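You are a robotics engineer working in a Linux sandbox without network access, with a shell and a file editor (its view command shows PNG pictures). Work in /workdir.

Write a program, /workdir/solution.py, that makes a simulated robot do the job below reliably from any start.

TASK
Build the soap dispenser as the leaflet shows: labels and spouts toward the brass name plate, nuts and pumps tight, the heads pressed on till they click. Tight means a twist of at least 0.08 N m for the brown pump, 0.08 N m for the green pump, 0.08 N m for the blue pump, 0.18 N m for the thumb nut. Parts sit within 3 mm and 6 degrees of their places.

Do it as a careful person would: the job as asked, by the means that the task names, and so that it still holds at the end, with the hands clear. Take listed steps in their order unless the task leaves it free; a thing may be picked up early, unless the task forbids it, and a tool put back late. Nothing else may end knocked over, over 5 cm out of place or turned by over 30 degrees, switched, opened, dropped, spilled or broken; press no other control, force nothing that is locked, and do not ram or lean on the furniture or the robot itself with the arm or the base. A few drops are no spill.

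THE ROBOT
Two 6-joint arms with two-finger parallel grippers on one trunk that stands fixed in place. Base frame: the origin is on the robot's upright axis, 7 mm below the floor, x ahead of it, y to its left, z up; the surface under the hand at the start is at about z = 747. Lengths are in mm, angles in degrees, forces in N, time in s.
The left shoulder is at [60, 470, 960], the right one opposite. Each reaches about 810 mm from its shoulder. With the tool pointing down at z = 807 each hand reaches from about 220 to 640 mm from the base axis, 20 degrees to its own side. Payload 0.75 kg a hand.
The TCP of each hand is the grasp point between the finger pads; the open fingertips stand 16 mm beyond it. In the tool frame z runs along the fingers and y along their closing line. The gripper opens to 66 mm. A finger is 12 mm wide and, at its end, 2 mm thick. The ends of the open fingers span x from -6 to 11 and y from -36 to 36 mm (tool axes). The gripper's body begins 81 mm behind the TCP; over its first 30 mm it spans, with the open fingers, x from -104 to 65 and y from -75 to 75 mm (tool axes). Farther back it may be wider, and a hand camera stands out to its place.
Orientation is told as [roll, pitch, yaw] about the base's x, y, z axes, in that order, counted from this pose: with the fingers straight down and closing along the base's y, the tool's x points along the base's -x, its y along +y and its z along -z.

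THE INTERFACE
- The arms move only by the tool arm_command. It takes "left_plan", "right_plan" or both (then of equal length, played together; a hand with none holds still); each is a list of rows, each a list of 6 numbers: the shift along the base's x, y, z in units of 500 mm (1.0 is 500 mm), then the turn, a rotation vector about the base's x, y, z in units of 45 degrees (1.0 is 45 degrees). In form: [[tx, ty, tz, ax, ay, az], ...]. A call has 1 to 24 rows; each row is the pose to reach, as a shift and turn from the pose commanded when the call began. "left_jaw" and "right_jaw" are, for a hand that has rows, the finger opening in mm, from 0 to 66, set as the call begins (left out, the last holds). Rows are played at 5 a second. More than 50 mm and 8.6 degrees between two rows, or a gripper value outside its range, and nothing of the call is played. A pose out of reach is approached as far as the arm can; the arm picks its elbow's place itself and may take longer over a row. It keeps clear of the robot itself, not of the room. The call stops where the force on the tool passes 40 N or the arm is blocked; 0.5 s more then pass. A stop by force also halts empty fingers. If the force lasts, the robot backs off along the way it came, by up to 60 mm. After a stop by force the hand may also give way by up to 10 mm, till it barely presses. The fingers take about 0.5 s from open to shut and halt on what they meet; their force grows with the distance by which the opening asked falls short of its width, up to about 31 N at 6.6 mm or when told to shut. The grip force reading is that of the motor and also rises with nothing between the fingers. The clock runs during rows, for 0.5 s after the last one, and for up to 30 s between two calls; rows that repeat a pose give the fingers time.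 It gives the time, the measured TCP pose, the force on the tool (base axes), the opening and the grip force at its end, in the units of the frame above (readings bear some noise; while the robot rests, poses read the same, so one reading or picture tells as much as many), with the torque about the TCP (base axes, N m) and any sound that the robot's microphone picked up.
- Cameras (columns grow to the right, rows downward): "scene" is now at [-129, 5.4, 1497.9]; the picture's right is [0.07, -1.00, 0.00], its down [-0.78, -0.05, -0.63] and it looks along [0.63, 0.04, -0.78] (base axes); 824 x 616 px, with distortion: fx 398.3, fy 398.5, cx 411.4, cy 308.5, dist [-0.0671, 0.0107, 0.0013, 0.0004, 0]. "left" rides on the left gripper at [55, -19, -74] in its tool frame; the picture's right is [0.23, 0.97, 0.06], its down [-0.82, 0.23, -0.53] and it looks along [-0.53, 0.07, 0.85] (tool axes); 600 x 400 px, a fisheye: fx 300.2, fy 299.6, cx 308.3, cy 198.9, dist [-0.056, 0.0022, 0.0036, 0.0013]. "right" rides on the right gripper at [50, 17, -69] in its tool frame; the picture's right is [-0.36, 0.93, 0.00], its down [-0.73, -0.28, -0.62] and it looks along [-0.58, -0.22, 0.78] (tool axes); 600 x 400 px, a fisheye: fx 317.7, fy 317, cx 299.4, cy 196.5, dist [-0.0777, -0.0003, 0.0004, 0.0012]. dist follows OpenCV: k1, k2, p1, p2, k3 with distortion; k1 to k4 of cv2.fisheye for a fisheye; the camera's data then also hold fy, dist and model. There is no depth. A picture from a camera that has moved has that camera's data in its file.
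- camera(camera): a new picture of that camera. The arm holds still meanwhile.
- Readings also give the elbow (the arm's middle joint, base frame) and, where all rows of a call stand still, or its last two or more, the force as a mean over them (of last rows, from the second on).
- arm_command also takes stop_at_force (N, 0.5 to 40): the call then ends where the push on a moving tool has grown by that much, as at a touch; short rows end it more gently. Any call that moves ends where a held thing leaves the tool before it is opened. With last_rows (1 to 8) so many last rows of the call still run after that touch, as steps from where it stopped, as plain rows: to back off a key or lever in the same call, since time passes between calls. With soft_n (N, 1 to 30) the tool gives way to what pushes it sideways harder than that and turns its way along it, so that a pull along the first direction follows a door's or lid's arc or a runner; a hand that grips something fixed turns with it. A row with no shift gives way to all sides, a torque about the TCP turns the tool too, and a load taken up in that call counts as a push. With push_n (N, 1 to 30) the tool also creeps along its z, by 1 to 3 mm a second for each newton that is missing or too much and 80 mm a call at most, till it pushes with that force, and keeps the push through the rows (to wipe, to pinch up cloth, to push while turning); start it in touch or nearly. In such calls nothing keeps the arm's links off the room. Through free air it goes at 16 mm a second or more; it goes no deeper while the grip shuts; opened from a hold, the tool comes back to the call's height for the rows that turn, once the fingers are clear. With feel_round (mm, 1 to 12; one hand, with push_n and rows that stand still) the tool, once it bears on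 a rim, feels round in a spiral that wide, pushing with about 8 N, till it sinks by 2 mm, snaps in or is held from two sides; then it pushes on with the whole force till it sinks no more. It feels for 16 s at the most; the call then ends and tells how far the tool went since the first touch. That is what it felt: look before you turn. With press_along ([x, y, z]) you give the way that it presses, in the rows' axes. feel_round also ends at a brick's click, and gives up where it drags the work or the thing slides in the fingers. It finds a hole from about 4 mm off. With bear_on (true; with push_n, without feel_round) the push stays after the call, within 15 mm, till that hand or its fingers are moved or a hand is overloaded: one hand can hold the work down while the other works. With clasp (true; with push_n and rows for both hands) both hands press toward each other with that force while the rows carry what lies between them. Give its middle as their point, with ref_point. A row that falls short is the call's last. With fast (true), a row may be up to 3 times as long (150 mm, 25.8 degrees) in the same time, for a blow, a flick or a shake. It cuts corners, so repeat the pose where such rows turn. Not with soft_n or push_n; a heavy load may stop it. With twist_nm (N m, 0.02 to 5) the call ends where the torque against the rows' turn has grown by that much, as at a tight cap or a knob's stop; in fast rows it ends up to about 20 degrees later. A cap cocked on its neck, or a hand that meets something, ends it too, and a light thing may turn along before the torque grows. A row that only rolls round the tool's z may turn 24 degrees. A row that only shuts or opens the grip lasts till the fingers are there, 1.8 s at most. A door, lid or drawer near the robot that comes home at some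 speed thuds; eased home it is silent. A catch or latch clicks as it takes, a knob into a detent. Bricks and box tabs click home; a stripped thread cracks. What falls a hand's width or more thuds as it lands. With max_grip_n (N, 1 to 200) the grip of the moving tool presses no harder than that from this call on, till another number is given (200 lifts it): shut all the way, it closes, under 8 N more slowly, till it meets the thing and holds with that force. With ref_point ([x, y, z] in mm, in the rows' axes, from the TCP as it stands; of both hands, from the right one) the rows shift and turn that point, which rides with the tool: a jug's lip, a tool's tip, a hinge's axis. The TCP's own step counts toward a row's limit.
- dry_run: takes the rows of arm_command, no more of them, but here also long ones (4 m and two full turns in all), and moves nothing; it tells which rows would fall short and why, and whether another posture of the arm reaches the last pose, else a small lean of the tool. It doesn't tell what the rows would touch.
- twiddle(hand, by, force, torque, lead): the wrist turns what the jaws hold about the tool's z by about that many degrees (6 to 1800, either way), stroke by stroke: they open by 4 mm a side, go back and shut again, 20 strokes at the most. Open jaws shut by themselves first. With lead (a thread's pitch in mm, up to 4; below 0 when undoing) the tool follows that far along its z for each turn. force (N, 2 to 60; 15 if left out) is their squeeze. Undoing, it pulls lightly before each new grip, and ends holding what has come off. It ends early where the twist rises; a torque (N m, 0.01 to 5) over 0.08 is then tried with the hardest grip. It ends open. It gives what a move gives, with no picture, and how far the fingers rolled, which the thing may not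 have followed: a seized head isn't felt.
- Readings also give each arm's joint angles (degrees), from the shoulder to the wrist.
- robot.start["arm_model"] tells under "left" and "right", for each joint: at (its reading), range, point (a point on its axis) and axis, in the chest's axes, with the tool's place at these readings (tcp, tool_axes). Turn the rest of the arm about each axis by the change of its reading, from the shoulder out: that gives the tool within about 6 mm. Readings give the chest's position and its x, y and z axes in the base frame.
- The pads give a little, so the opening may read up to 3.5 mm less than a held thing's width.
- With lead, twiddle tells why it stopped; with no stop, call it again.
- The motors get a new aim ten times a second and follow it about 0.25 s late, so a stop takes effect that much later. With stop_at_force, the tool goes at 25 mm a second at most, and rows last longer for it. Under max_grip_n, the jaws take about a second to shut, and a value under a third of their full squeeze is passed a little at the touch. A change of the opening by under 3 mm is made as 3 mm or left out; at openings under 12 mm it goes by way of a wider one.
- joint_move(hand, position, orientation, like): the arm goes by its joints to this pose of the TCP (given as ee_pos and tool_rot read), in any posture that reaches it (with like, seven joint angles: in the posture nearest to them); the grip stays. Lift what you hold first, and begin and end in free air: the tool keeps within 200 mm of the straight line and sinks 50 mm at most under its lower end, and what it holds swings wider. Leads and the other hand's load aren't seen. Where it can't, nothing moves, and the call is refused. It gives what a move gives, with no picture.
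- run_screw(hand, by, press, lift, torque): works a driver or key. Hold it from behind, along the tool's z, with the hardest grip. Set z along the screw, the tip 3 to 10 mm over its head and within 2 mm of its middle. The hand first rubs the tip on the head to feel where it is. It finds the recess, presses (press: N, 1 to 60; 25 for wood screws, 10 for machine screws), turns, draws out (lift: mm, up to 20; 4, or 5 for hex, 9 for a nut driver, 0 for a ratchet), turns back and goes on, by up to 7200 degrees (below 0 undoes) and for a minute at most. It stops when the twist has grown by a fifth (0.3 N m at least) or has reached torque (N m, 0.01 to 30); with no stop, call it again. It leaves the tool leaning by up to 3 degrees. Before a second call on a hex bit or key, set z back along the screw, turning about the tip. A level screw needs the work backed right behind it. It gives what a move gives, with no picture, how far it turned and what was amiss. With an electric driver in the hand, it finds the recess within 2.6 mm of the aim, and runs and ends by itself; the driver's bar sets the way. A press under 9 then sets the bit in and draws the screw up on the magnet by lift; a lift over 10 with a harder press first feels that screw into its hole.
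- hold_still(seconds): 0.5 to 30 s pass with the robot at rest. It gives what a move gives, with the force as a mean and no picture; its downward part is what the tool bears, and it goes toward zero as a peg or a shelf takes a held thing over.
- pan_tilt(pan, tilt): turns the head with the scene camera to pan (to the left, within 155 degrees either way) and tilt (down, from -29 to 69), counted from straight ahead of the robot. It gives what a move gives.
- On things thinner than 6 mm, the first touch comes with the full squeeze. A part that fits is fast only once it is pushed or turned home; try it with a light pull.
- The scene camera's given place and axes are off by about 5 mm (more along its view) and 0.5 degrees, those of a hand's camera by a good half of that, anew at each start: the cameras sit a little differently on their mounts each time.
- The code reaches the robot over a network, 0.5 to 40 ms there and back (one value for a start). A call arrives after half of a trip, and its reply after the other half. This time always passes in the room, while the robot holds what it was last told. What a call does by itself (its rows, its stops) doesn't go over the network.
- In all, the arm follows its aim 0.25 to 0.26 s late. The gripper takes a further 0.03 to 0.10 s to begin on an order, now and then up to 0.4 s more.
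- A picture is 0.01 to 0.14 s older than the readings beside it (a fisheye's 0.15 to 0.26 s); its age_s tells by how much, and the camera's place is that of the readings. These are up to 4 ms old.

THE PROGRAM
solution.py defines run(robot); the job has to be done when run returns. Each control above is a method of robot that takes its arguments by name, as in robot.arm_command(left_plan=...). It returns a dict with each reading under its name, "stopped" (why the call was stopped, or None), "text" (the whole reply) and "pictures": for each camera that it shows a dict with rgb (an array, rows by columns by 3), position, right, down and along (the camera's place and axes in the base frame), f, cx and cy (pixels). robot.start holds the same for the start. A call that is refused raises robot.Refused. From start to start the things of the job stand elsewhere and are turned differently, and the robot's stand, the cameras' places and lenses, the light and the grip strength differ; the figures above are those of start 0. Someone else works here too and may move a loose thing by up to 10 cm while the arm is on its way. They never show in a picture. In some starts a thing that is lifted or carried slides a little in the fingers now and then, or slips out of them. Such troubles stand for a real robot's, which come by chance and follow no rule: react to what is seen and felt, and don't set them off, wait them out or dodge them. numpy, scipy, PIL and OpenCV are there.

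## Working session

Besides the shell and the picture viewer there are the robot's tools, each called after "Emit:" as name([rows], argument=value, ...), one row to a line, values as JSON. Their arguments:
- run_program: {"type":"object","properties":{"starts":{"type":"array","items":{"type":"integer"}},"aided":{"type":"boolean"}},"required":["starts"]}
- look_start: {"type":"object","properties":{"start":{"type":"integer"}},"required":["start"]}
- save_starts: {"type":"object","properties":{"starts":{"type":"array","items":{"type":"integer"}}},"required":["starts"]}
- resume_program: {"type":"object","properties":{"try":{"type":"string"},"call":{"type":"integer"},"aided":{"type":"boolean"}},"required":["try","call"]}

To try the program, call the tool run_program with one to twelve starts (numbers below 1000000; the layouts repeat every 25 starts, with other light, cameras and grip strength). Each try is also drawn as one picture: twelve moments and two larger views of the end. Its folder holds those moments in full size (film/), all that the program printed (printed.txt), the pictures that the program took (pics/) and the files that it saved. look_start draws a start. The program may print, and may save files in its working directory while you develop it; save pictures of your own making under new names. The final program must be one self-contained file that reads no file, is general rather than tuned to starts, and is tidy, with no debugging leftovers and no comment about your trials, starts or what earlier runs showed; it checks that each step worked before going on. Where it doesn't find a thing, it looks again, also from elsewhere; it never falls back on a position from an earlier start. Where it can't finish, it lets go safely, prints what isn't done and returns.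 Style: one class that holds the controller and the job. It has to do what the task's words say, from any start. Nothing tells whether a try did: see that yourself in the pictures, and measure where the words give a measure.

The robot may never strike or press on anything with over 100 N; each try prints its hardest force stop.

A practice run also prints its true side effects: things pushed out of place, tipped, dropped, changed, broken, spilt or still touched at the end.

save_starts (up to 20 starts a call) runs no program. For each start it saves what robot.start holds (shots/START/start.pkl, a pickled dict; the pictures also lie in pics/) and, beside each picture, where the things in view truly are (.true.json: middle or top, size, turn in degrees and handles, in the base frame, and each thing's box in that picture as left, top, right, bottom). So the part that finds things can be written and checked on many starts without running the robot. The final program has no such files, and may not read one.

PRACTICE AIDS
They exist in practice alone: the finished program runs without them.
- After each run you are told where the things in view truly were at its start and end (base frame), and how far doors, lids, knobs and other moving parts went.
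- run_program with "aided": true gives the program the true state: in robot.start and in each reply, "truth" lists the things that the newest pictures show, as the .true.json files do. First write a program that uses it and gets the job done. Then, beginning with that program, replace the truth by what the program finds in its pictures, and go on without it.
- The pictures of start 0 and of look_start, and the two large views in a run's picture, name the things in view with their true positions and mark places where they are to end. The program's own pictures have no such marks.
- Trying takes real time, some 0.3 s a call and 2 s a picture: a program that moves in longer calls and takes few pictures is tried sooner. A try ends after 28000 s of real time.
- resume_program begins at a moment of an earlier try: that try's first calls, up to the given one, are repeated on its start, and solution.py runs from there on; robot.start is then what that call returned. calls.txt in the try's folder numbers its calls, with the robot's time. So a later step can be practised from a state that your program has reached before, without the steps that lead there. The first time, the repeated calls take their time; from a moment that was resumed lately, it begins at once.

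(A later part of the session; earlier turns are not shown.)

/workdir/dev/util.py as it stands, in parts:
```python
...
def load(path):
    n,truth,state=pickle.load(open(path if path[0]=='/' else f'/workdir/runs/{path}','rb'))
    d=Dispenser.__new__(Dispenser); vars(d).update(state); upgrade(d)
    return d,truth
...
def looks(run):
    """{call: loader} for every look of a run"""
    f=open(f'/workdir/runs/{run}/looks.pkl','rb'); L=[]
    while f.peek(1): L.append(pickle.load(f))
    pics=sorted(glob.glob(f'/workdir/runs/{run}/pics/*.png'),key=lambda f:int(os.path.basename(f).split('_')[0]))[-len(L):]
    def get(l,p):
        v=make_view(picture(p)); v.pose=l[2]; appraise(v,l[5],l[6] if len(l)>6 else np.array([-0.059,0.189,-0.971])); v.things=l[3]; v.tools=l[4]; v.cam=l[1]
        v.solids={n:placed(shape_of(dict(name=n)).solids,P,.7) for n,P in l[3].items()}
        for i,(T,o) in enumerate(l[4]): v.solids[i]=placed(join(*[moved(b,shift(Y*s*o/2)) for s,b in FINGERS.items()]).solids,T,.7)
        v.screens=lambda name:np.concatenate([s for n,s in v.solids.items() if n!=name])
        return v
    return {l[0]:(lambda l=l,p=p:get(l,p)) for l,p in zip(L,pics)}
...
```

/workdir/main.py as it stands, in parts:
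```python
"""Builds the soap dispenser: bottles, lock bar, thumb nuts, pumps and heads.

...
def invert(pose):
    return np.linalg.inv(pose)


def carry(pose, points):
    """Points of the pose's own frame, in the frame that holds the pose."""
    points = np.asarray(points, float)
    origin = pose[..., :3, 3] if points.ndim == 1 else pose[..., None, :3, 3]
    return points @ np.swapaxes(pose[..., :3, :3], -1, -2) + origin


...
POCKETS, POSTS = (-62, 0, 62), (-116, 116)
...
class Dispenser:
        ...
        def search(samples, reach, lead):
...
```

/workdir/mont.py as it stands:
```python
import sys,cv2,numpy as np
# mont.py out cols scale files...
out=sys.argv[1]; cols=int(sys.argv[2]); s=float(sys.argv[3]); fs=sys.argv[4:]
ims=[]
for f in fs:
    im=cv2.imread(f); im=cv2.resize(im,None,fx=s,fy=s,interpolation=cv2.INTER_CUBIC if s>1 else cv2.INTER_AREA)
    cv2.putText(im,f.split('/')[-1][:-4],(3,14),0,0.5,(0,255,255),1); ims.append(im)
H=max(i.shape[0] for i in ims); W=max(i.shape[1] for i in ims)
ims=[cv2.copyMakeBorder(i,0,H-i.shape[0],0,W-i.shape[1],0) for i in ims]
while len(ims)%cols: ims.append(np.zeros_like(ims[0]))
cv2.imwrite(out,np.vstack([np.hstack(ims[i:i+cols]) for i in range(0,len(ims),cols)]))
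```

```bash
cd /workdir && export OMP_NUM_THREADS=1; cat > dev/t90.py <<'E'
from util import *
import re
# for each nut release: nut against base post and against the bar's hole, as estimated; then how the nut moved against the bar on the next looks
for f in sorted(glob.glob('/workdir/runs/0[56]*/dev.txt')+glob.glob('/workdir/runs/04[579]*/dev.txt')):
    run=f.split('/')[-2]; L=open(f).read().split('\n'); cur=''; calls=[]
    for i,l in enumerate(L):
        if 'BEGIN' in l: cur=l
        if 'nut' in cur and re.search(r'\] sunk',l): calls.append((int(l[1:l.index(']')]),re.sub(r'\s+',' ',L[i+1].split('truly')[-1]),'pulled' in L[i+2]))
    if not calls or not os.path.exists(f[:-7]+'looks.pkl'): continue
    g=open(f[:-7]+'looks.pkl','rb'); K={}
    while g.peek(1): l=pickle.load(g); K[l[0]]=l[3]
    for n,tr,pulled in calls:
        P=K[n]; B=P['base']; bar=P['lock bar']
        nut=min((P[k] for k in P if 'nut' in k),key=lambda p:abs((invert(B)@p)[2,3]-121)); c=(invert(B)@nut)[:3,3]; s=np.sign(c[0])
        holes=carry(invert(B)@bar,np.array([(x,0,6) for x in POSTS])); h=holes[np.argmax(holes[:,0]*s)]
        print(run,n,'nut-post',c[:2]-(s*max(POSTS),0),'hole-post',h[:2]-(s*max(POSTS),0),'nut-hole',c-h,tr,'P'*pulled)
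E
python dev/t90.py > /tmp/h.txt; tail -45 /tmp/h.txt | tr -s ' '
```

```text
053_start152 801 nut-post [-2.82 -1.52] hole-post [ 1.06 -0.9 ] nut-hole [-3.87 -0.62 8.98] [-4.02 -1.72 7.34 1. -0. ] P
053_start152 822 nut-post [ 1.08 -1.1 ] hole-post [ 1.03 -0.9 ] nut-hole [ 0.06 -0.21 8.03] [-0.14 1. 6.33 1. -0. ] 
053_start153 882 nut-post [-0.06 0.72] hole-post [-1.41 0.51] nut-hole [1.34 0.2 6.38] [ 0.19 -0.29 6.41 0. 0. ] 
053_start153 1090 nut-post [ 0.48 -0.49] hole-post [-0.31 -1.03] nut-hole [0.79 0.54 7.29] [ 0.51 -0.68 6.58 0. 0. ] 
053_start154 861 nut-post [ 0.73 -0.37] hole-post [0.02 0.41] nut-hole [ 0.71 -0.78 6.81] [-0.29 -0.75 5.17 0. 0. ] 
053_start154 1025 nut-post [ 0.63 -0.36] hole-post [-0.47 -0.63] nut-hole [1.1 0.27 5.38] [-0.07 -0.55 5.86 0. 0. ] 
053_start156 448 nut-post [-2.05 0.25] hole-post [-0.78 0.18] nut-hole [-1.26 0.07 8.08] [-1.62 0.43 8.02 1. 0. ] 
053_start157 673 nut-post [-0.3 0.18] hole-post [ 0.79 -0.6 ] nut-hole [-1.09 0.78 7.04] [-0.39 -0.53 6.42 0. -0. ] 
053_start157 878 nut-post [ 3.54 -2.08] hole-post [1.49 0.36] nut-hole [ 2.04 -2.45 9.5 ] [ 2.92 -1.27 8.62 2. 0. ] P
053_start157 884 nut-post [ 0.6 -0.29] hole-post [1.58 0.4 ] nut-hole [-0.98 -0.69 7.81] [-0.71 0.67 6.63 0. 0. ] 
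053_start158 565 nut-post [-0.68 0.13] hole-post [ 0.39 -0.06] nut-hole [-1.06 0.19 6.68] [-0.6 -0.44 6.4 0. 0. ] 
053_start158 820 nut-post [0.6 0.03] hole-post [ 0.27 -1.67] nut-hole [0.33 1.7 6.24] [ 0.45 0.93 6.55 0. -0. ] 
053_start159 572 nut-post [0.55 0.64] hole-post [-0.61 -0.31] nut-hole [1.16 0.95 6.32] [ 0.76 1.38 6.97 0. -0. ] 
053_start159 710 nut-post [-0.16 -0.55] hole-post [-0.92 -0.95] nut-hole [0.77 0.39 6.17] [0.88 0.18 5.04 0. 0. ] 
055_start163 367 nut-post [0.75 0.17] hole-post [0.13 0.13] nut-hole [0.61 0.04 6.25] [-0.76 -0.19 6.01 0. 0. ] 
055_start163 489 nut-post [ 0.27 -0.74] hole-post [-0.34 -0.23] nut-hole [ 0.61 -0.5 6.13] [-0.95 -0.9 6.87 0. -0. ] 
055_start172 516 nut-post [-0.14 0.23] hole-post [-0.86 0.83] nut-hole [ 0.72 -0.6 6.39] [0.22 0.34 6.46 0. 0. ] 
055_start172 616 nut-post [-1.21 -0.18] hole-post [-1.02 1.02] nut-hole [-0.19 -1.2 5.96] [-0.35 -0.15 6.48 0. 0. ] 
055_start173 595 nut-post [ 0.2 -0.61] hole-post [ 1.02 -0.45] nut-hole [-0.82 -0.16 6.46] [ 0.44 0.27 6.46 0. -0. ] 
055_start173 772 nut-post [-0.46 0.08] hole-post [0.44 1.23] nut-hole [-0.9 -1.15 6.7 ] [ 0.06 -0.05 6.55 0. -0. ] 
055_start174 446 nut-post [0.05 0.31] hole-post [0.29 0.57] nut-hole [-0.23 -0.26 5.85] [-0.29 -0.04 6.87 0. -0. ] 
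055_start174 555 nut-post [-0.43 0.08] hole-post [-0.76 -0.62] nut-hole [0.33 0.7 6.58] [-0.55 0.58 6.06 0. -0. ] 
055_start176 551 nut-post [0.19 0.37] hole-post [0.45 0.81] nut-hole [-0.26 -0.45 7.26] [-0.71 1. 5.26 0. -0. ] 
055_start177 647 nut-post [0.35 0.64] hole-post [ 1.27 -0.6 ] nut-hole [-0.92 1.24 7.26] [-0.32 -0.06 5.66 0. 0. ] 
055_start178 305 nut-post [-0.73 0.69] hole-post [0. 1.09] nut-hole [-0.73 -0.4 6. ] [0.67 0.94 6.49 0. 0. ] 
055_start178 423 nut-post [-0.54 0.18] hole-post [-0.1 -1.21] nut-hole [-0.43 1.39 6.67] [ 0.23 -0.42 6.56 0. -0. ] 
055_start179 470 nut-post [-1.25 -0.36] hole-post [0.42 0.41] nut-hole [-1.67 -0.76 5.83] [-0.66 -0.76 6.04 0. -0. ] 
055_start179 587 nut-post [-0.35 -0.57] hole-post [0.59 0.8 ] nut-hole [-0.94 -1.37 6.22] [-0.12 0.66 6.02 0. 0. ] 
055_start180 448 nut-post [-0.09 -0.27] hole-post [0.18 0.1 ] nut-hole [-0.26 -0.37 7.32] [ 0.16 0.28 6.24 0. -0. ] 
055_start180 625 nut-post [-0.56 0.78] hole-post [-0.52 -0.98] nut-hole [-0.04 1.76 7.38] [ 0.11 0.05 6.78 0. -0. ] 
055_start182 345 nut-post [ 0.1 -2.02] hole-post [ 0.2 -0.75] nut-hole [-0.11 -1.27 6.93] [ 0.43 -0.76 6.25 0. -0. ] P
055_start182 351 nut-post [ 0.72 -0.94] hole-post [ 0.3 -0.72] nut-hole [ 0.43 -0.22 7.17] [ 0.45 0.02 6.24 5. -0. ] 
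055_start182 461 nut-post [ 0.7 -0.95] hole-post [-0.44 -0.5 ] nut-hole [ 1.14 -0.45 6.42] [1.05 0.07 6.96 0. 0. ] 
060_start214 378 nut-post [-0.12 0.99] hole-post [1.42 1.06] nut-hole [-1.53 -0.07 6.96] [-0.13 -0.85 5.89 0. -0. ] 
060_start214 488 nut-post [ 0.26 -0.18] hole-post [1.04 0.59] nut-hole [-0.78 -0.77 4.48] [-0.09 1.29 5.29 0. 0. ] 
060_start218 492 nut-post [-0.27 0.76] hole-post [-0.27 0.83] nut-hole [-0. -0.07 6.51] [-0.32 -1.38 6.75 0. -0. ] 
060_start218 627 nut-post [0.42 1.17] hole-post [0.04 0.93] nut-hole [0.38 0.25 6.53] [-1.03 0.4 6.18 0. -0. ] 
060_start220 268 nut-post [-0.81 -0.76] hole-post [ 0. -1.09] nut-hole [-0.82 0.33 7.69] [ 0.01 0.28 6.66 0. -0. ] 
060_start220 375 nut-post [0.18 0.2 ] hole-post [1.18 0.63] nut-hole [-1. -0.44 6.67] [ 0.15 -0.49 6.39 0. 0. ] 
060_start221 332 nut-post [-0.24 -0.13] hole-post [1.1 1.41] nut-hole [-1.33 -1.55 7.04] [-0.52 -0.14 6.43 0. 0. ] 
060_start221 435 nut-post [-0.06 -0.16] hole-post [-0.28 1.27] nut-hole [ 0.22 -1.44 8.66] [-0.84 -1.47 8.55 4. 0. ] 
060_start222 459 nut-post [0.39 0.13] hole-post [ 0.03 -0.29] nut-hole [0.36 0.42 6.95] [-0.41 -0.47 6.47 0. -0. ] 
060_start222 553 nut-post [-0.26 -0.4 ] hole-post [0.59 0.75] nut-hole [-0.85 -1.15 6.36] [ 0.31 -0.52 6.57 0. -0. ] 
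060_start223 390 nut-post [0.39 0.16] hole-post [ 0.41 -0.43] nut-hole [-0.02 0.6 7.13] [0.03 0.16 6.68 0. 0. ] 
060_start223 510 nut-post [0.29 0.79] hole-post [-0.84 -0.67] nut-hole [1.13 1.46 6.86] [ 0.35 0.09 6.38 0. -0. ] 
```

```bash
cd /workdir && python - <<'E'
import re,numpy as np
np.set_printoptions(precision=2,suppress=True,linewidth=200)
R=[]
for l in open('/tmp/h.txt'):
    g=[[float(x) for x in s.split()] for s in re.findall(r'\[([^\]]*)\]',l)]
    if len(g)==4: R.append((g[2][2],np.hypot(*g[0]),np.hypot(*g[1]),np.hypot(*g[2][:2]),g[3][2],g[3][3],l.strip().endswith('P'),l.split()[0],l.split()[1]))
R.sort(reverse=True)
for r in R[:26]: print('z %.2f  post %.1f  holepost %.1f  hole %.1f | true z %.1f tilt %d'%r[:6],*r[6:])
print(len(R), np.percentile([r[0] for r in R],[5,25,50,75,90]), 'hole-post',np.percentile([r[2] for r in R],[25,50,75,90,100]))
print([('%.1f'%r[0],'%.1f'%r[4]) for r in R[26:] if r[4]>7.1])
ok=[r for r in R if r[4]<7.1]; print('engaged: rms to post',np.sqrt(np.mean([r[1]**2 for r in ok])),'to hole',np.sqrt(np.mean([r[3]**2 for r in ok])))
E
```

```text
z 9.50  post 4.1  holepost 1.5  hole 3.2 | true z 8.6 tilt 2 True 053_start157 878
z 9.19  post 2.9  holepost 1.4  hole 4.2 | true z 7.3 tilt 1 True 053_start152 781
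z 9.16  post 0.8  holepost 1.1  hole 1.8 | true z 6.4 tilt 5 False 049_start151 498
z 8.98  post 3.2  holepost 1.4  hole 3.9 | true z 7.3 tilt 1 True 053_start152 801
z 8.66  post 0.2  holepost 1.3  hole 1.5 | true z 8.6 tilt 4 False 060_start221 435
z 8.51  post 0.4  holepost 0.8  hole 0.5 | true z 8.3 tilt 0 False 047_start133 308
z 8.08  post 2.1  holepost 0.8  hole 1.3 | true z 8.0 tilt 1 False 053_start156 448
z 8.03  post 1.5  holepost 1.4  hole 0.2 | true z 6.3 tilt 1 False 053_start152 822
z 8.02  post 1.0  holepost 0.9  hole 1.0 | true z 6.6 tilt 0 False 049_start148 357
z 7.97  post 0.9  holepost 0.4  hole 0.8 | true z 6.7 tilt 0 False 047_start131 542
z 7.92  post 1.5  holepost 1.4  hole 0.2 | true z 5.4 tilt 0 False 045_start115 440
z 7.90  post 1.6  holepost 1.4  hole 0.3 | true z 5.4 tilt 0 True 045_start115 434
z 7.81  post 0.7  holepost 1.6  hole 1.2 | true z 6.6 tilt 0 False 053_start157 884
z 7.75  post 1.2  holepost 1.4  hole 0.5 | true z 6.5 tilt 0 False 045_start120 482
z 7.69  post 1.1  holepost 1.1  hole 0.9 | true z 6.7 tilt 0 False 060_start220 268
z 7.68  post 0.3  holepost 1.2  hole 1.1 | true z 6.3 tilt 0 False 047_start131 649
z 7.60  post 3.0  holepost 1.2  hole 3.1 | true z 8.1 tilt 2 True 045_start113 497
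z 7.59  post 0.7  holepost 0.7  hole 1.1 | true z 6.8 tilt 0 False 047_start130 583
z 7.42  post 0.5  holepost 0.5  hole 0.3 | true z 5.9 tilt 0 False 047_start138 376
z 7.39  post 0.6  holepost 3.1  hole 2.5 | true z 6.5 tilt 0 False 049_start147 465
z 7.38  post 1.0  holepost 1.1  hole 1.8 | true z 6.8 tilt 0 False 055_start180 625
z 7.35  post 1.7  holepost 1.7  hole 0.8 | true z 5.4 tilt 0 True 053_start152 760
z 7.35  post 0.9  holepost 0.8  hole 0.6 | true z 6.4 tilt 0 False 049_start141 431
z 7.33  post 1.9  holepost 2.5  hole 4.4 | true z 9.2 tilt 1 True 047_start137 433
z 7.32  post 1.8  holepost 1.6  hole 0.4 | true z 6.5 tilt 0 True 045_start120 461
z 7.32  post 0.5  holepost 1.1  hole 1.3 | true z 6.3 tilt 0 False 049_start146 396
109 [5.72 6.26 6.67 7.29 7.9 ] hole-post [0.78 1.09 1.44 1.81 3.11]
[('7.2', '7.8'), ('7.1', '7.5')]
engaged: rms to post 0.900157113110166 to hole 1.2993063417443054
```

```bash
cd /workdir && ./lg 060_start216 38 204 | grep -v "seek\|checkpoint" | cut -c1-150 | head -120; python - <<'E'
import pickle
L=pickle.load(open('/workdir/runs/060_start216/log.pkl','rb'))
for n,nm,k,o in L:
    if k.get('right_jaw')==0 or k.get('left_jaw')==0: print(n,o['right_ee_pos'],o['right_tool_rot'],o['right_force'],o['right_opening'],o['left_opening'],[(t['name'][:3],t['centre'],t['yaw']) for t in o.get('truth',[]) if t['name'].endswith('pump')])
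E
```

```text
[38] jump pump stand [97.3 5.89 9.72 -0.72 -0.56 0.7 -0.45]
[38] jump blue pump [78.1 6.9 11.7 -0.44 0.01 0.12 0.14]
[38] jump brown pump [70.5 6.53 11.11 0.81 -0.3 0.48 -0.1 ]
[38] jump brown head [91.76 5.93 11.9 -0.24 -0.06 1.12 -1.64]
[38] jump blue head [84.18 5.16 12.59 -0.13 -0.1 0.5 1.21]
[38] jump first nut [85.05 6.66 12.51 0.55 -0.02 0.14 3.69]
[38] right st:56 rP:56 gP:79 bP:66 rH:69 gH:49 bH:64 1N:69
[38] FAR blue pump 17 True
[38] move blue pump right 4.1 [ 727.7 -233.58 764.21] 20 36.0 [ 0. 0. 70.]
[42] jump right [190.64 -2.69 -0.92 -4.08 -0.25 -1.4 -2.86]
[42] jump blue pump [44.72 -5.48 6.98 -3.49 0.36 -0.14 0.45]
[42] right bP:77
[44] jump right [48.75 -1.4 -0.89 -2.03 -0.3 -0.87 -1.93]
[44] right bP:56
Trouble: the grip missed the blue pump
[46] TROUBLE shut < grasp < pick < relay < lay_far
[50] jump right [20.03 -1.11 -0.35 -1.03 -0.34 -0.65 -1.4 ]
[50] right bP:81
[50] FAR blue pump 23 False
[50] FAR brown pump 40 True
[50] move brown pump right 7.3 [644.64 -52.77 764.76] 20 45.0 [ 0. 0. 70.]
[53] jump pump stand [125.59 -11.71 2.18 -6.49 -0.23 0.11 0.53]
[53] odd pump stand 34
[53] right st:63 bP:57
[55] jump brown pump [ 80.48 -10.29 5.07 0.07 -0.47 0.56 -0.27]
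[55] right st:55 rP:59 bP:54
Trouble: the grip missed the brown pump
[58] TROUBLE shut < grasp < pick < relay < lay_far
[62] right lf:61 st:63 rP:?0 bP:49
[62] FAR blue pump 18 True
[62] move blue pump right 5.9 [ 726.66 -233.85 764.95] 20 36.0 [ 0. 0. 70.]
[65] right st:52 rP:?0 bP:75
[67] jump blue pump [134.65 -0.95 -1.16 0.34 1.08 -3.6 4.29]
[67] right st:62 rP:?0 bP:57
Trouble: the grip missed the blue pump
[69] TROUBLE shut < grasp < pick < relay < lay_far
[73] right st:57 rP:?0 bP:72
[73] FAR blue pump 11 True
[73] move blue pump right 6.3 [ 740.78 -233.97 764.66] 20 45.0 [ 0. 0. 70.]
[75] jump pump stand [23.2 2.13 2.27 -2.26 -0.03 -0.11 -0.8 ]
[75] right st:67 rP:?0 bP:83
[77] jump blue pump [108.04 1.97 0.5 -0.99 1.86 -0.14 4.49]
[77] right st:56 rP:?0 bP:52
Trouble: the grip missed the blue pump
[80] TROUBLE shut < grasp < pick < relay < lay_far
[84] right st:62 rP:?0 bP:?0
[84] FAR blue pump 22 True
[84] move blue pump right 4.8 [ 726.14 -233.93 764.49] 20 36.0 [ 0. 0. 70.]
[86] jump blue pump [116.39 -1.34 0.85 1.65 5.51 -1.08 -1.46]
[86] right st:53 rP:?0 bP:81
[88] jump blue pump [267.2 -2.13 -2.72 1.14 -9.7 6.54 -7.68]
[88] jump pump stand [21.11 -1.22 -3.55 0.29 0.19 0.14 0.39]
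[88] right st:70 rP:?0 bP:65
Trouble: the grip missed the blue pump
[91] TROUBLE shut < grasp < pick < relay < lay_far
[95] right rP:?0 bP:66
[95] FAR blue pump 23 True
[95] move blue pump right 4.9 [ 741.3 -263.91 764.44] 20 36.0 [ 0. 0. 70.]
[97] right st:56 rP:?0 bP:74
[99] right st:66 rP:?0 bP:53
Trouble: the grip missed the blue pump
[101] TROUBLE shut < grasp < pick < relay < lay_far
[105] right st:56 rP:?0 bP:72
[105] FAR blue pump 20 True
[105] move blue pump right 5.2 [ 726.4 -233.89 764.48] 20 36.0 [ 0. 0. 70.]
[107] right st:53 rP:?0 bP:84
[109] right st:58 rP:?0 bP:56
Trouble: the grip missed the blue pump
[111] TROUBLE shut < grasp < pick < relay < lay_far
[115] right st:52 rP:?0 bP:85
[115] FAR blue pump 22 True
[115] move blue pump right 7.0 [ 727.72 -218.58 764.43] 20 45.0 [ 0. 0. 70.]
[118] jump pump stand [97.22 4.74 -6.23 3.45 -0.3 0.99 -0.69]
[118] odd pump stand 41
[118] jump blue pump [80.57 5.24 -5.04 3.11 0.52 -2.72 -0.61]
[118] right st:61 rP:?0 bP:62 rH:57
[120] right st:53 rP:?0 bP:59 rH:43
Trouble: the grip missed the blue pump
[125] TROUBLE shut < grasp < pick < relay < lay_far
[129] right st:62 rP:?0 bP:58 rH:59
[129] FAR blue pump 17 True
[129] move blue pump right 4.0 [ 741.29 -248.91 764.81] 20 36.0 [ 0. 0. 70.]
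[132] jump blue pump [77.83 -1.34 7.57 -1.72 1.88 3.46 0.72]
[132] right rP:?0 bP:74
[134] right rP:?0 bP:58
Trouble: the grip missed the blue pump
[136] TROUBLE shut < grasp < pick < relay < lay_far
[136] site -116.0 [-75. 30. 0.] 2.7 647.9
[136] move pump stand right 3.6 [ 515. -405. 747.22] 48 0.2 [ 0. 0. 70.]
[139] jump pump stand [100.77 0.62 -9.82 2.97 0.23 0.81 0.63]
[139] odd pump stand 23
[139] jump brown head [ 99.11 -0.59 -11.05 -0.31 0.9 0.01 -0.96]
[139] right lf:85 base:58 st:75 bar:72 rB:74 gB:79 bB:73 rP:?0 bP:?0 rH:64 2N:80
[143] jump right [26.68 -3.13 0.74 -2.81 1.29 0.9 0.2 ]
[143] jump pump stand [21.07 -0.55 -0.49 2.88 0.07 0.44 -0.15]
[143] odd pump stand 20
[143] right lf:86 base:48 st:78 bar:72 rB:88 gB:86 bB:82 rP:?0 bP:?0 rH:82
[147] gripped pump stand 48.0 [-0.35 0.59 -0.42 -0.05 0.01 -0.14]
[151] right lf:86 base:66 st:87 bar:74 rB:72 gB:78 bB:73 rP:?0 bP:?0 rH:62
[154] right st:85 rP:?0 gP:6 bP:?0
[163] right st:74 rP:?0 gP:19 bP:?0
[163] move green pump right 4.7 [ 590. -225. 763.33] 32 10.0 [ 0. 0. 70.]
[165] jump green pump [2333.79 23.77 4.35 2.11 -0.45 -0.1 -15.9 ]
[165] jump brown pump [151.39 9.59 -8.73 -6.14 0.83 -0.13 -0.16]
[165] right lf:83 base:42 bar:53 rB:86 gB:89 bB:83 rP:61 gP:65 bP:?0
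Trouble: the green pump isn't where it was
[165] TROUBLE confirm < grasp < pick < relay < set_aside < clear_way < place_base
[168] right lf:84 base:43 bar:46 rB:90 gB:88 bB:84 rP:62 gP:65 bP:?0
[168] site -116.0 [-75. 30. 0.] 2.7 647.7
[168] move brown pump right 4.7 [515. -60. 763.44] 32 18.6 [ 0. 0. 70.]
[170] jump brown pump [62.29 -7.07 -8.32 4.68 6.24 4.36 0.46]
[170] jump green pump [28.37 -6.64 0.68 0.53 -0.98 0.53 -1.09]
[170] right lf:68 base:71 rP:68 gP:63 bP:?0
Trouble: the brown pump isn't where it was
[170] TROUBLE confirm < grasp < pick < relay < set_aside < clear_way < place_base
[173] right lf:80 base:74 rP:68 gP:63 bP:?0
[173] site 0.0 [-75. 30. 0.] 3.2 646.7
[173] move brown pump right 5.5 [530. -60. 763.47] 32 8.3 [ 0. 0. 70.]
[175] right lf:80 base:71 rP:65 gP:54 bP:?0
[177] right lf:80 rP:66 gP:47 bP:?0
46 [393.3, -291.2, 795.2] [0.2, -34.6, -72.5] [-0.7, -1.2, 1.6] 0.0 66.0 [('bro', [553.0, -80.0, 761.0], 33.0), ('gre', [536.0, -165.0, 761.0], 81.0), ('blu', [369.0, -321.0, 761.0], -162.0)]
58 [504.4, -98.9, 792.0] [0.0, -42.6, -42.2] [12.0, 16.5, -5.8] 0.0 66.0 [('bro', [553.0, -80.0, 761.0], 33.0), ('gre', [536.0, -165.0, 761.0], 81.0), ('blu', [369.0, -321.0, 761.0], -162.0)]
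69 [391.1, -295.2, 794.6] [4.1, -36.0, -61.0] [1.6, 1.4, 2.5] 0.0 66.0 [('bro', [553.0, -80.0, 761.0], 33.0), ('gre', [536.0, -165.0, 761.0], 81.0), ('blu', [369.0, -321.0, 761.0], -162.0)]
80 [390.0, -295.5, 793.1] [1.0, -42.1, -59.0] [1.7, 1.2, 2.6] 0.0 66.0 [('bro', [553.0, -80.0, 761.0], 33.0), ('gre', [536.0, -165.0, 761.0], 81.0), ('blu', [369.0, -321.0, 761.0], -162.0)]
91 [391.6, -296.9, 797.6] [-7.1, -30.0, -57.7] [-4.1, -3.2, 3.2] 0.0 66.0 [('bro', [553.0, -80.0, 761.0], 33.0), ('gre', [536.0, -165.0, 761.0], 81.0), ('blu', [369.0, -321.0, 761.0], -162.0)]
101 [390.3, -289.2, 791.3] [0.4, -33.0, -61.9] [1.5, 1.1, 3.2] 0.0 66.0 [('bro', [553.0, -80.0, 761.0], 33.0), ('gre', [536.0, -165.0, 761.0], 81.0), ('blu', [369.0, -321.0, 761.0], -162.0)]
111 [391.0, -297.4, 796.0] [-0.8, -36.0, -51.5] [-2.9, -2.3, 3.5] 0.0 66.0 [('bro', [553.0, -80.0, 761.0], 33.0), ('gre', [536.0, -165.0, 761.0], 81.0), ('blu', [369.0, -321.0, 761.0], -162.0)]
125 [388.5, -290.6, 789.8] [-2.2, 48.8, 115.7] [2.4, 3.8, -4.3] 0.0 66.0 [('bro', [553.0, -80.0, 761.0], 33.0), ('gre', [536.0, -165.0, 761.0], 81.0), ('blu', [369.0, -321.0, 761.0], -162.0)]
136 [393.8, -286.0, 792.3] [-4.1, -26.0, -68.5] [2.3, 2.2, 1.0] 0.0 66.0 [('bro', [553.0, -80.0, 761.0], 33.0), ('gre', [536.0, -165.0, 761.0], 81.0), ('blu', [369.0, -321.0, 761.0], -162.0)]
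147 [494.8, -246.7, 868.6] [1.9, -2.3, 81.7] [-7.8, -3.6, 0.3] 48.0 66.0 [('bro', [553.0, -80.0, 761.0], 33.0), ('gre', [536.0, -165.0, 761.0], 81.0), ('blu', [369.0, -321.0, 761.0], -162.0)]
180 [516.4, -109.4, 793.7] [2.3, -8.5, 32.3] [1.1, 1.3, 0.9] 0.0 66.0 [('bro', [553.0, -77.0, 760.0], 122.0), ('gre', [568.0, -166.0, 761.0], -25.0), ('blu', [369.0, -321.0, 761.0], -162.0)]
192 [532.8, -119.2, 794.1] [9.3, 0.1, 32.7] [3.6, 1.4, 6.8] 0.0 66.0 [('bro', [561.0, -88.0, 760.0], -54.0), ('gre', [568.0, -166.0, 761.0], -25.0), ('blu', [369.0, -321.0, 761.0], -162.0)]
204 [530.2, -131.0, 794.5] [2.2, -20.5, 34.1] [4.5, 3.7, -1.9] 0.0 66.0 [('bro', [572.0, -97.0, 760.0], -55.0), ('gre', [568.0, -166.0, 761.0], -25.0), ('blu', [369.0, -321.0, 761.0], -162.0)]
```

```bash
cd /workdir && ./lg 060_start216 0 38 | grep -v "seek\|checkpoint" | cut -c1-150; O=runs/060_start216/o; ls $O | head -20 | tr '\n' ' '; python mont.py v/a.png 3 0.7 $(ls $O/*.jpg | sed -n 8,16p); sed -n 133,260p src/55_seeing.py
```

```text
[4] scene lf:84 base:74 st:63 bar:73 rB:78 gB:75 bB:73 rP:75 bP:72 rH:69 gH:70 bH:73 1N:81 2N:80
[6] left lf:85 base:77 st:47 bar:77 rP:59 bH:73 1N:79 2N:80
[9] left base:74 st:57 rP:54 bP:62 rH:74 gH:72 bH:73 1N:74 2N:73
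[12] left lf:84 base:73 st:58 bar:66 rB:90 gB:81 bB:83 rP:70 gH:69 1N:80 2N:85
[15] left base:82 st:65 rP:64 bP:59 rH:70 gH:72 bH:74 1N:79 2N:69
[19] left lf:89 base:75 st:52 bar:67 gB:65 rP:68 gP:69 rH:73 gH:59 bH:63 1N:63 2N:75
[22] left lf:62 base:77 st:53 bar:77 rB:58 gB:74 rP:64 gP:68 bP:58 rH:69 gH:72 bH:72 1N:78 2N:79
[26] jump right [45.84 7.87 5.38 -6.62 1.67 0.44 1.69]
[26] right lf:80 base:71 st:56 bB:74 gP:43 bP:73 rH:69 gH:65 bH:69 1N:80
[28] right lf:73 base:73 st:63 rB:69 bB:74 rP:71 gP:50 rH:70 gH:68 bH:70
[30] jump pump stand [30.41 6.56 -4.42 4.49 0.47 -0.05 -0.1 ]
[30] right lf:75 base:62 st:55 rP:71 gP:45 bP:71 rH:68 gH:65 bH:69 1N:83
[32] jump pump stand [22.49 3.73 0.44 2.41 0.98 0.24 0.16]
[32] right lf:64 base:64 st:58 rP:73 gP:47 bP:66 rH:71 gH:67 bH:65 1N:83
[34] right lf:88 base:75 st:48 bB:76 bP:72 rH:69 gH:69 bH:70 1N:82
[38] jump pump stand [97.3 5.89 9.72 -0.72 -0.56 0.7 -0.45]
[38] jump blue pump [78.1 6.9 11.7 -0.44 0.01 0.12 0.14]
[38] jump brown pump [70.5 6.53 11.11 0.81 -0.3 0.48 -0.1 ]
[38] jump brown head [91.76 5.93 11.9 -0.24 -0.06 1.12 -1.64]
[38] jump blue head [84.18 5.16 12.59 -0.13 -0.1 0.5 1.21]
[38] jump first nut [85.05 6.66 12.51 0.55 -0.02 0.14 3.69]
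[38] right st:56 rP:56 gP:79 bP:66 rH:69 gH:49 bH:64 1N:69
[38] FAR blue pump 17 True
[38] move blue pump right 4.1 [ 727.7 -233.58 764.21] 20 36.0 [ 0. 0. 70.]
0004.jpg 0006.jpg 0009.jpg 0012.jpg 0015.jpg 0019.jpg 0022.jpg 0026.jpg 0028.jpg 0030.jpg 0032.jpg 0034.jpg 0038.jpg 0042.jpg 0044.jpg 0050.jpg 0053.jpg 0055.jpg 0062.jpg 0065.jpg         return True

    def absorb(self, view, thing, sighting):
        """The filter's update. A thing that is far from where it should be has been moved,
        if it can move that way; otherwise the sighting counts less."""
        weights, force = edge_pull(view, sighting.part.edges, sighting.pose, 1)
        relative, offset = invert(view.pose) @ sighting.pose, np.zeros(len(self.covariance))
        for stage in range(6):
            matrix = self.sensitivity(view, thing)
            miss = gap(view.pose @ relative, self.pose(thing)) + matrix @ offset
            doubt = matrix @ self.covariance @ matrix.T
            damping = np.linalg.inv(np.eye(6) + weights @ doubt)
            pull = damping @ (force + weights @ miss)
            surprise = pull @ doubt @ pull / 20
            if surprise > 1 and stage == 0 and not thing.done:
                self.note("jump", thing, sighting.pose, pull @ doubt @ pull, *miss)
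                own = np.linalg.solve(matrix[:, thing.slot], miss[:, None])
                ways = self.freedom(thing) / np.maximum(length(self.freedom(thing)), 1)[:, None]
                self.loosen(thing, (0.5 + 2 * abs(unit(ways) @ own)) * ways)
            elif surprise > 1 and stage < 3 and thing.paint != BLACK:
                self.note("odd", thing, int(20 * surprise))
                weights, force = weights / (2 * surprise), force / (2 * surprise)
            else:
                step = self.covariance @ matrix.T @ pull
                self.correct(step - offset)
                self.aim(view)
                offset = step
        link = matrix @ self.covariance
        self.covariance -= link.T @ (damping @ weights + weights @ damping.T) / 2 @ link
        self.screen(view)

    def judge(self, view, thing, sighting):
        """Notes how well a thing suits the picture, and which way its mark faces."""
        thing.fit = sighting.fit
        if sighting.fit <= GOOD_FIT and sighting.share > 0.6:
            thing.trust *= 0 if sighting.fit < POOR_FIT else 0.8 if thing.trust < SURE else 1
        if thing.upset and not thing.hand and sighting.share > 0.6:
            thing.trust = min(thing.trust, sighting.fit + 0.03)
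        if sighting.fit > GOOD_FIT:
            thing.trust = max(thing.trust, sighting.worth)
        if sighting.fit > GOOD_FIT and thing.mark and (thing.upset or not thing.round):
            thing.votes += [marking(view, thing, self.pose(thing) @ twin, self.screens(view, thing))
                            for twin in thing.twins]
            best = thing.votes.argmax()
            thing.pose, thing.votes = thing.pose @ thing.twins[best], np.roll(thing.votes, -best)

    def doubtful(self, thing):
        return not (thing.hand or thing.mounted) and thing.trust < SURE + 0.15 * bool(thing.upset)

    def seek(self, view, thing):
        """Searches for a thing in its usual stance. After an upset it may rest in any way, and
        after a bad one it may lean or hang, which takes several pictures to tell."""
        others = [other for other in without(self.known(), [thing, *self.riders(thing)])
                  if other.trust]
        blanked = blank(view, [(other.shape, self.pose(other), other.paint) for other in others
                               if other.paint in (thing.paint, *PAINTS[thing.paint][2])])
        thing.views.insert(0, blanked)
        screens = np.concatenate([self.deck] + [view.solids[other.name] for other in others])
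        taken = np.concatenate([self.deck] + [self.solids(other, -1) for other in others
                                              if other.trust > SURE])
        rests = thing.rests if thing.upset else thing.rests[:1]
        rests = self.table.pose @ (shift(np.outer((14, 0), Z)) if thing is self.bar else rests)
        finds = resting(blanked, thing, self.whole(thing), rests, screens, self.random)
        self.adopt(view, thing, finds, taken, False)
        if thing.upset > 1 and len(thing.views) > 2 and self.doubtful(thing):
            finds = tumbled(thing.views, thing, self.table.pose[2, 3],
                            np.concatenate([screens, *self.bar_rest]), self.random)
            self.adopt(view, thing, finds, taken, True)

    def adopt(self, view, thing, finds, taken, leaning):
        """Takes the best find that lies outside the taken room, if it beats the estimate."""
        body, before, best = self.whole(thing), thing.pose, None
        doubt = np.diag((5, 5, 6, 6, 6, 5) if thing.upset else (5, 5, 3, 1, 1, 5)) ** 2
        for pose in finds:
            overlap = np.mean(clearance(taken, carry(pose, thinned(body, 130).skin[:, :3])) < 0)
            sighting = fit_edges(thing.views[0], body, pose, pose, doubt, self.screens(view, thing))
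            sighting.worth *= 1 - 0.1 * leaning - 0.05 * (pose[2, 2] < thing.rests[0, 2, 2] - 0.5)
            self.note("seek", thing, pose, sighting.fit, sighting.share, sighting.worth, overlap,
                      slant(pose[:3, 2]) / 100, leaning / 100)
            if (sighting.fit * min(0.5 + sighting.share, 1) > GOOD_FIT + 0.05 * leaning
                    and sighting.share > 0.4 and overlap < 0.1
                    and sighting.worth > (best.worth if best else thing.trust + 0.04)):
                best, start = sighting, pose
                if best.fit > 0.7 + 0.1 * thing.upset:
                    break
        if best:
            tipped = 8 if leaning else 2 if thing.upset else 0.25
            aside, raised = 8 if leaning else 30, 8 if thing is self.bar else tipped
            self.assume(thing, start, (aside, aside, raised, tipped, tipped, 15), under=self.table)
            thing.votes[:] = 0
            self.absorb(view, thing, best)
            thing.pose = max(thing.pose @ thing.twins, key=lambda pose: pose[:, 0] @ before[:, 0])
            self.judge(view, thing, best)

    def note(self, *what):
        pass
```

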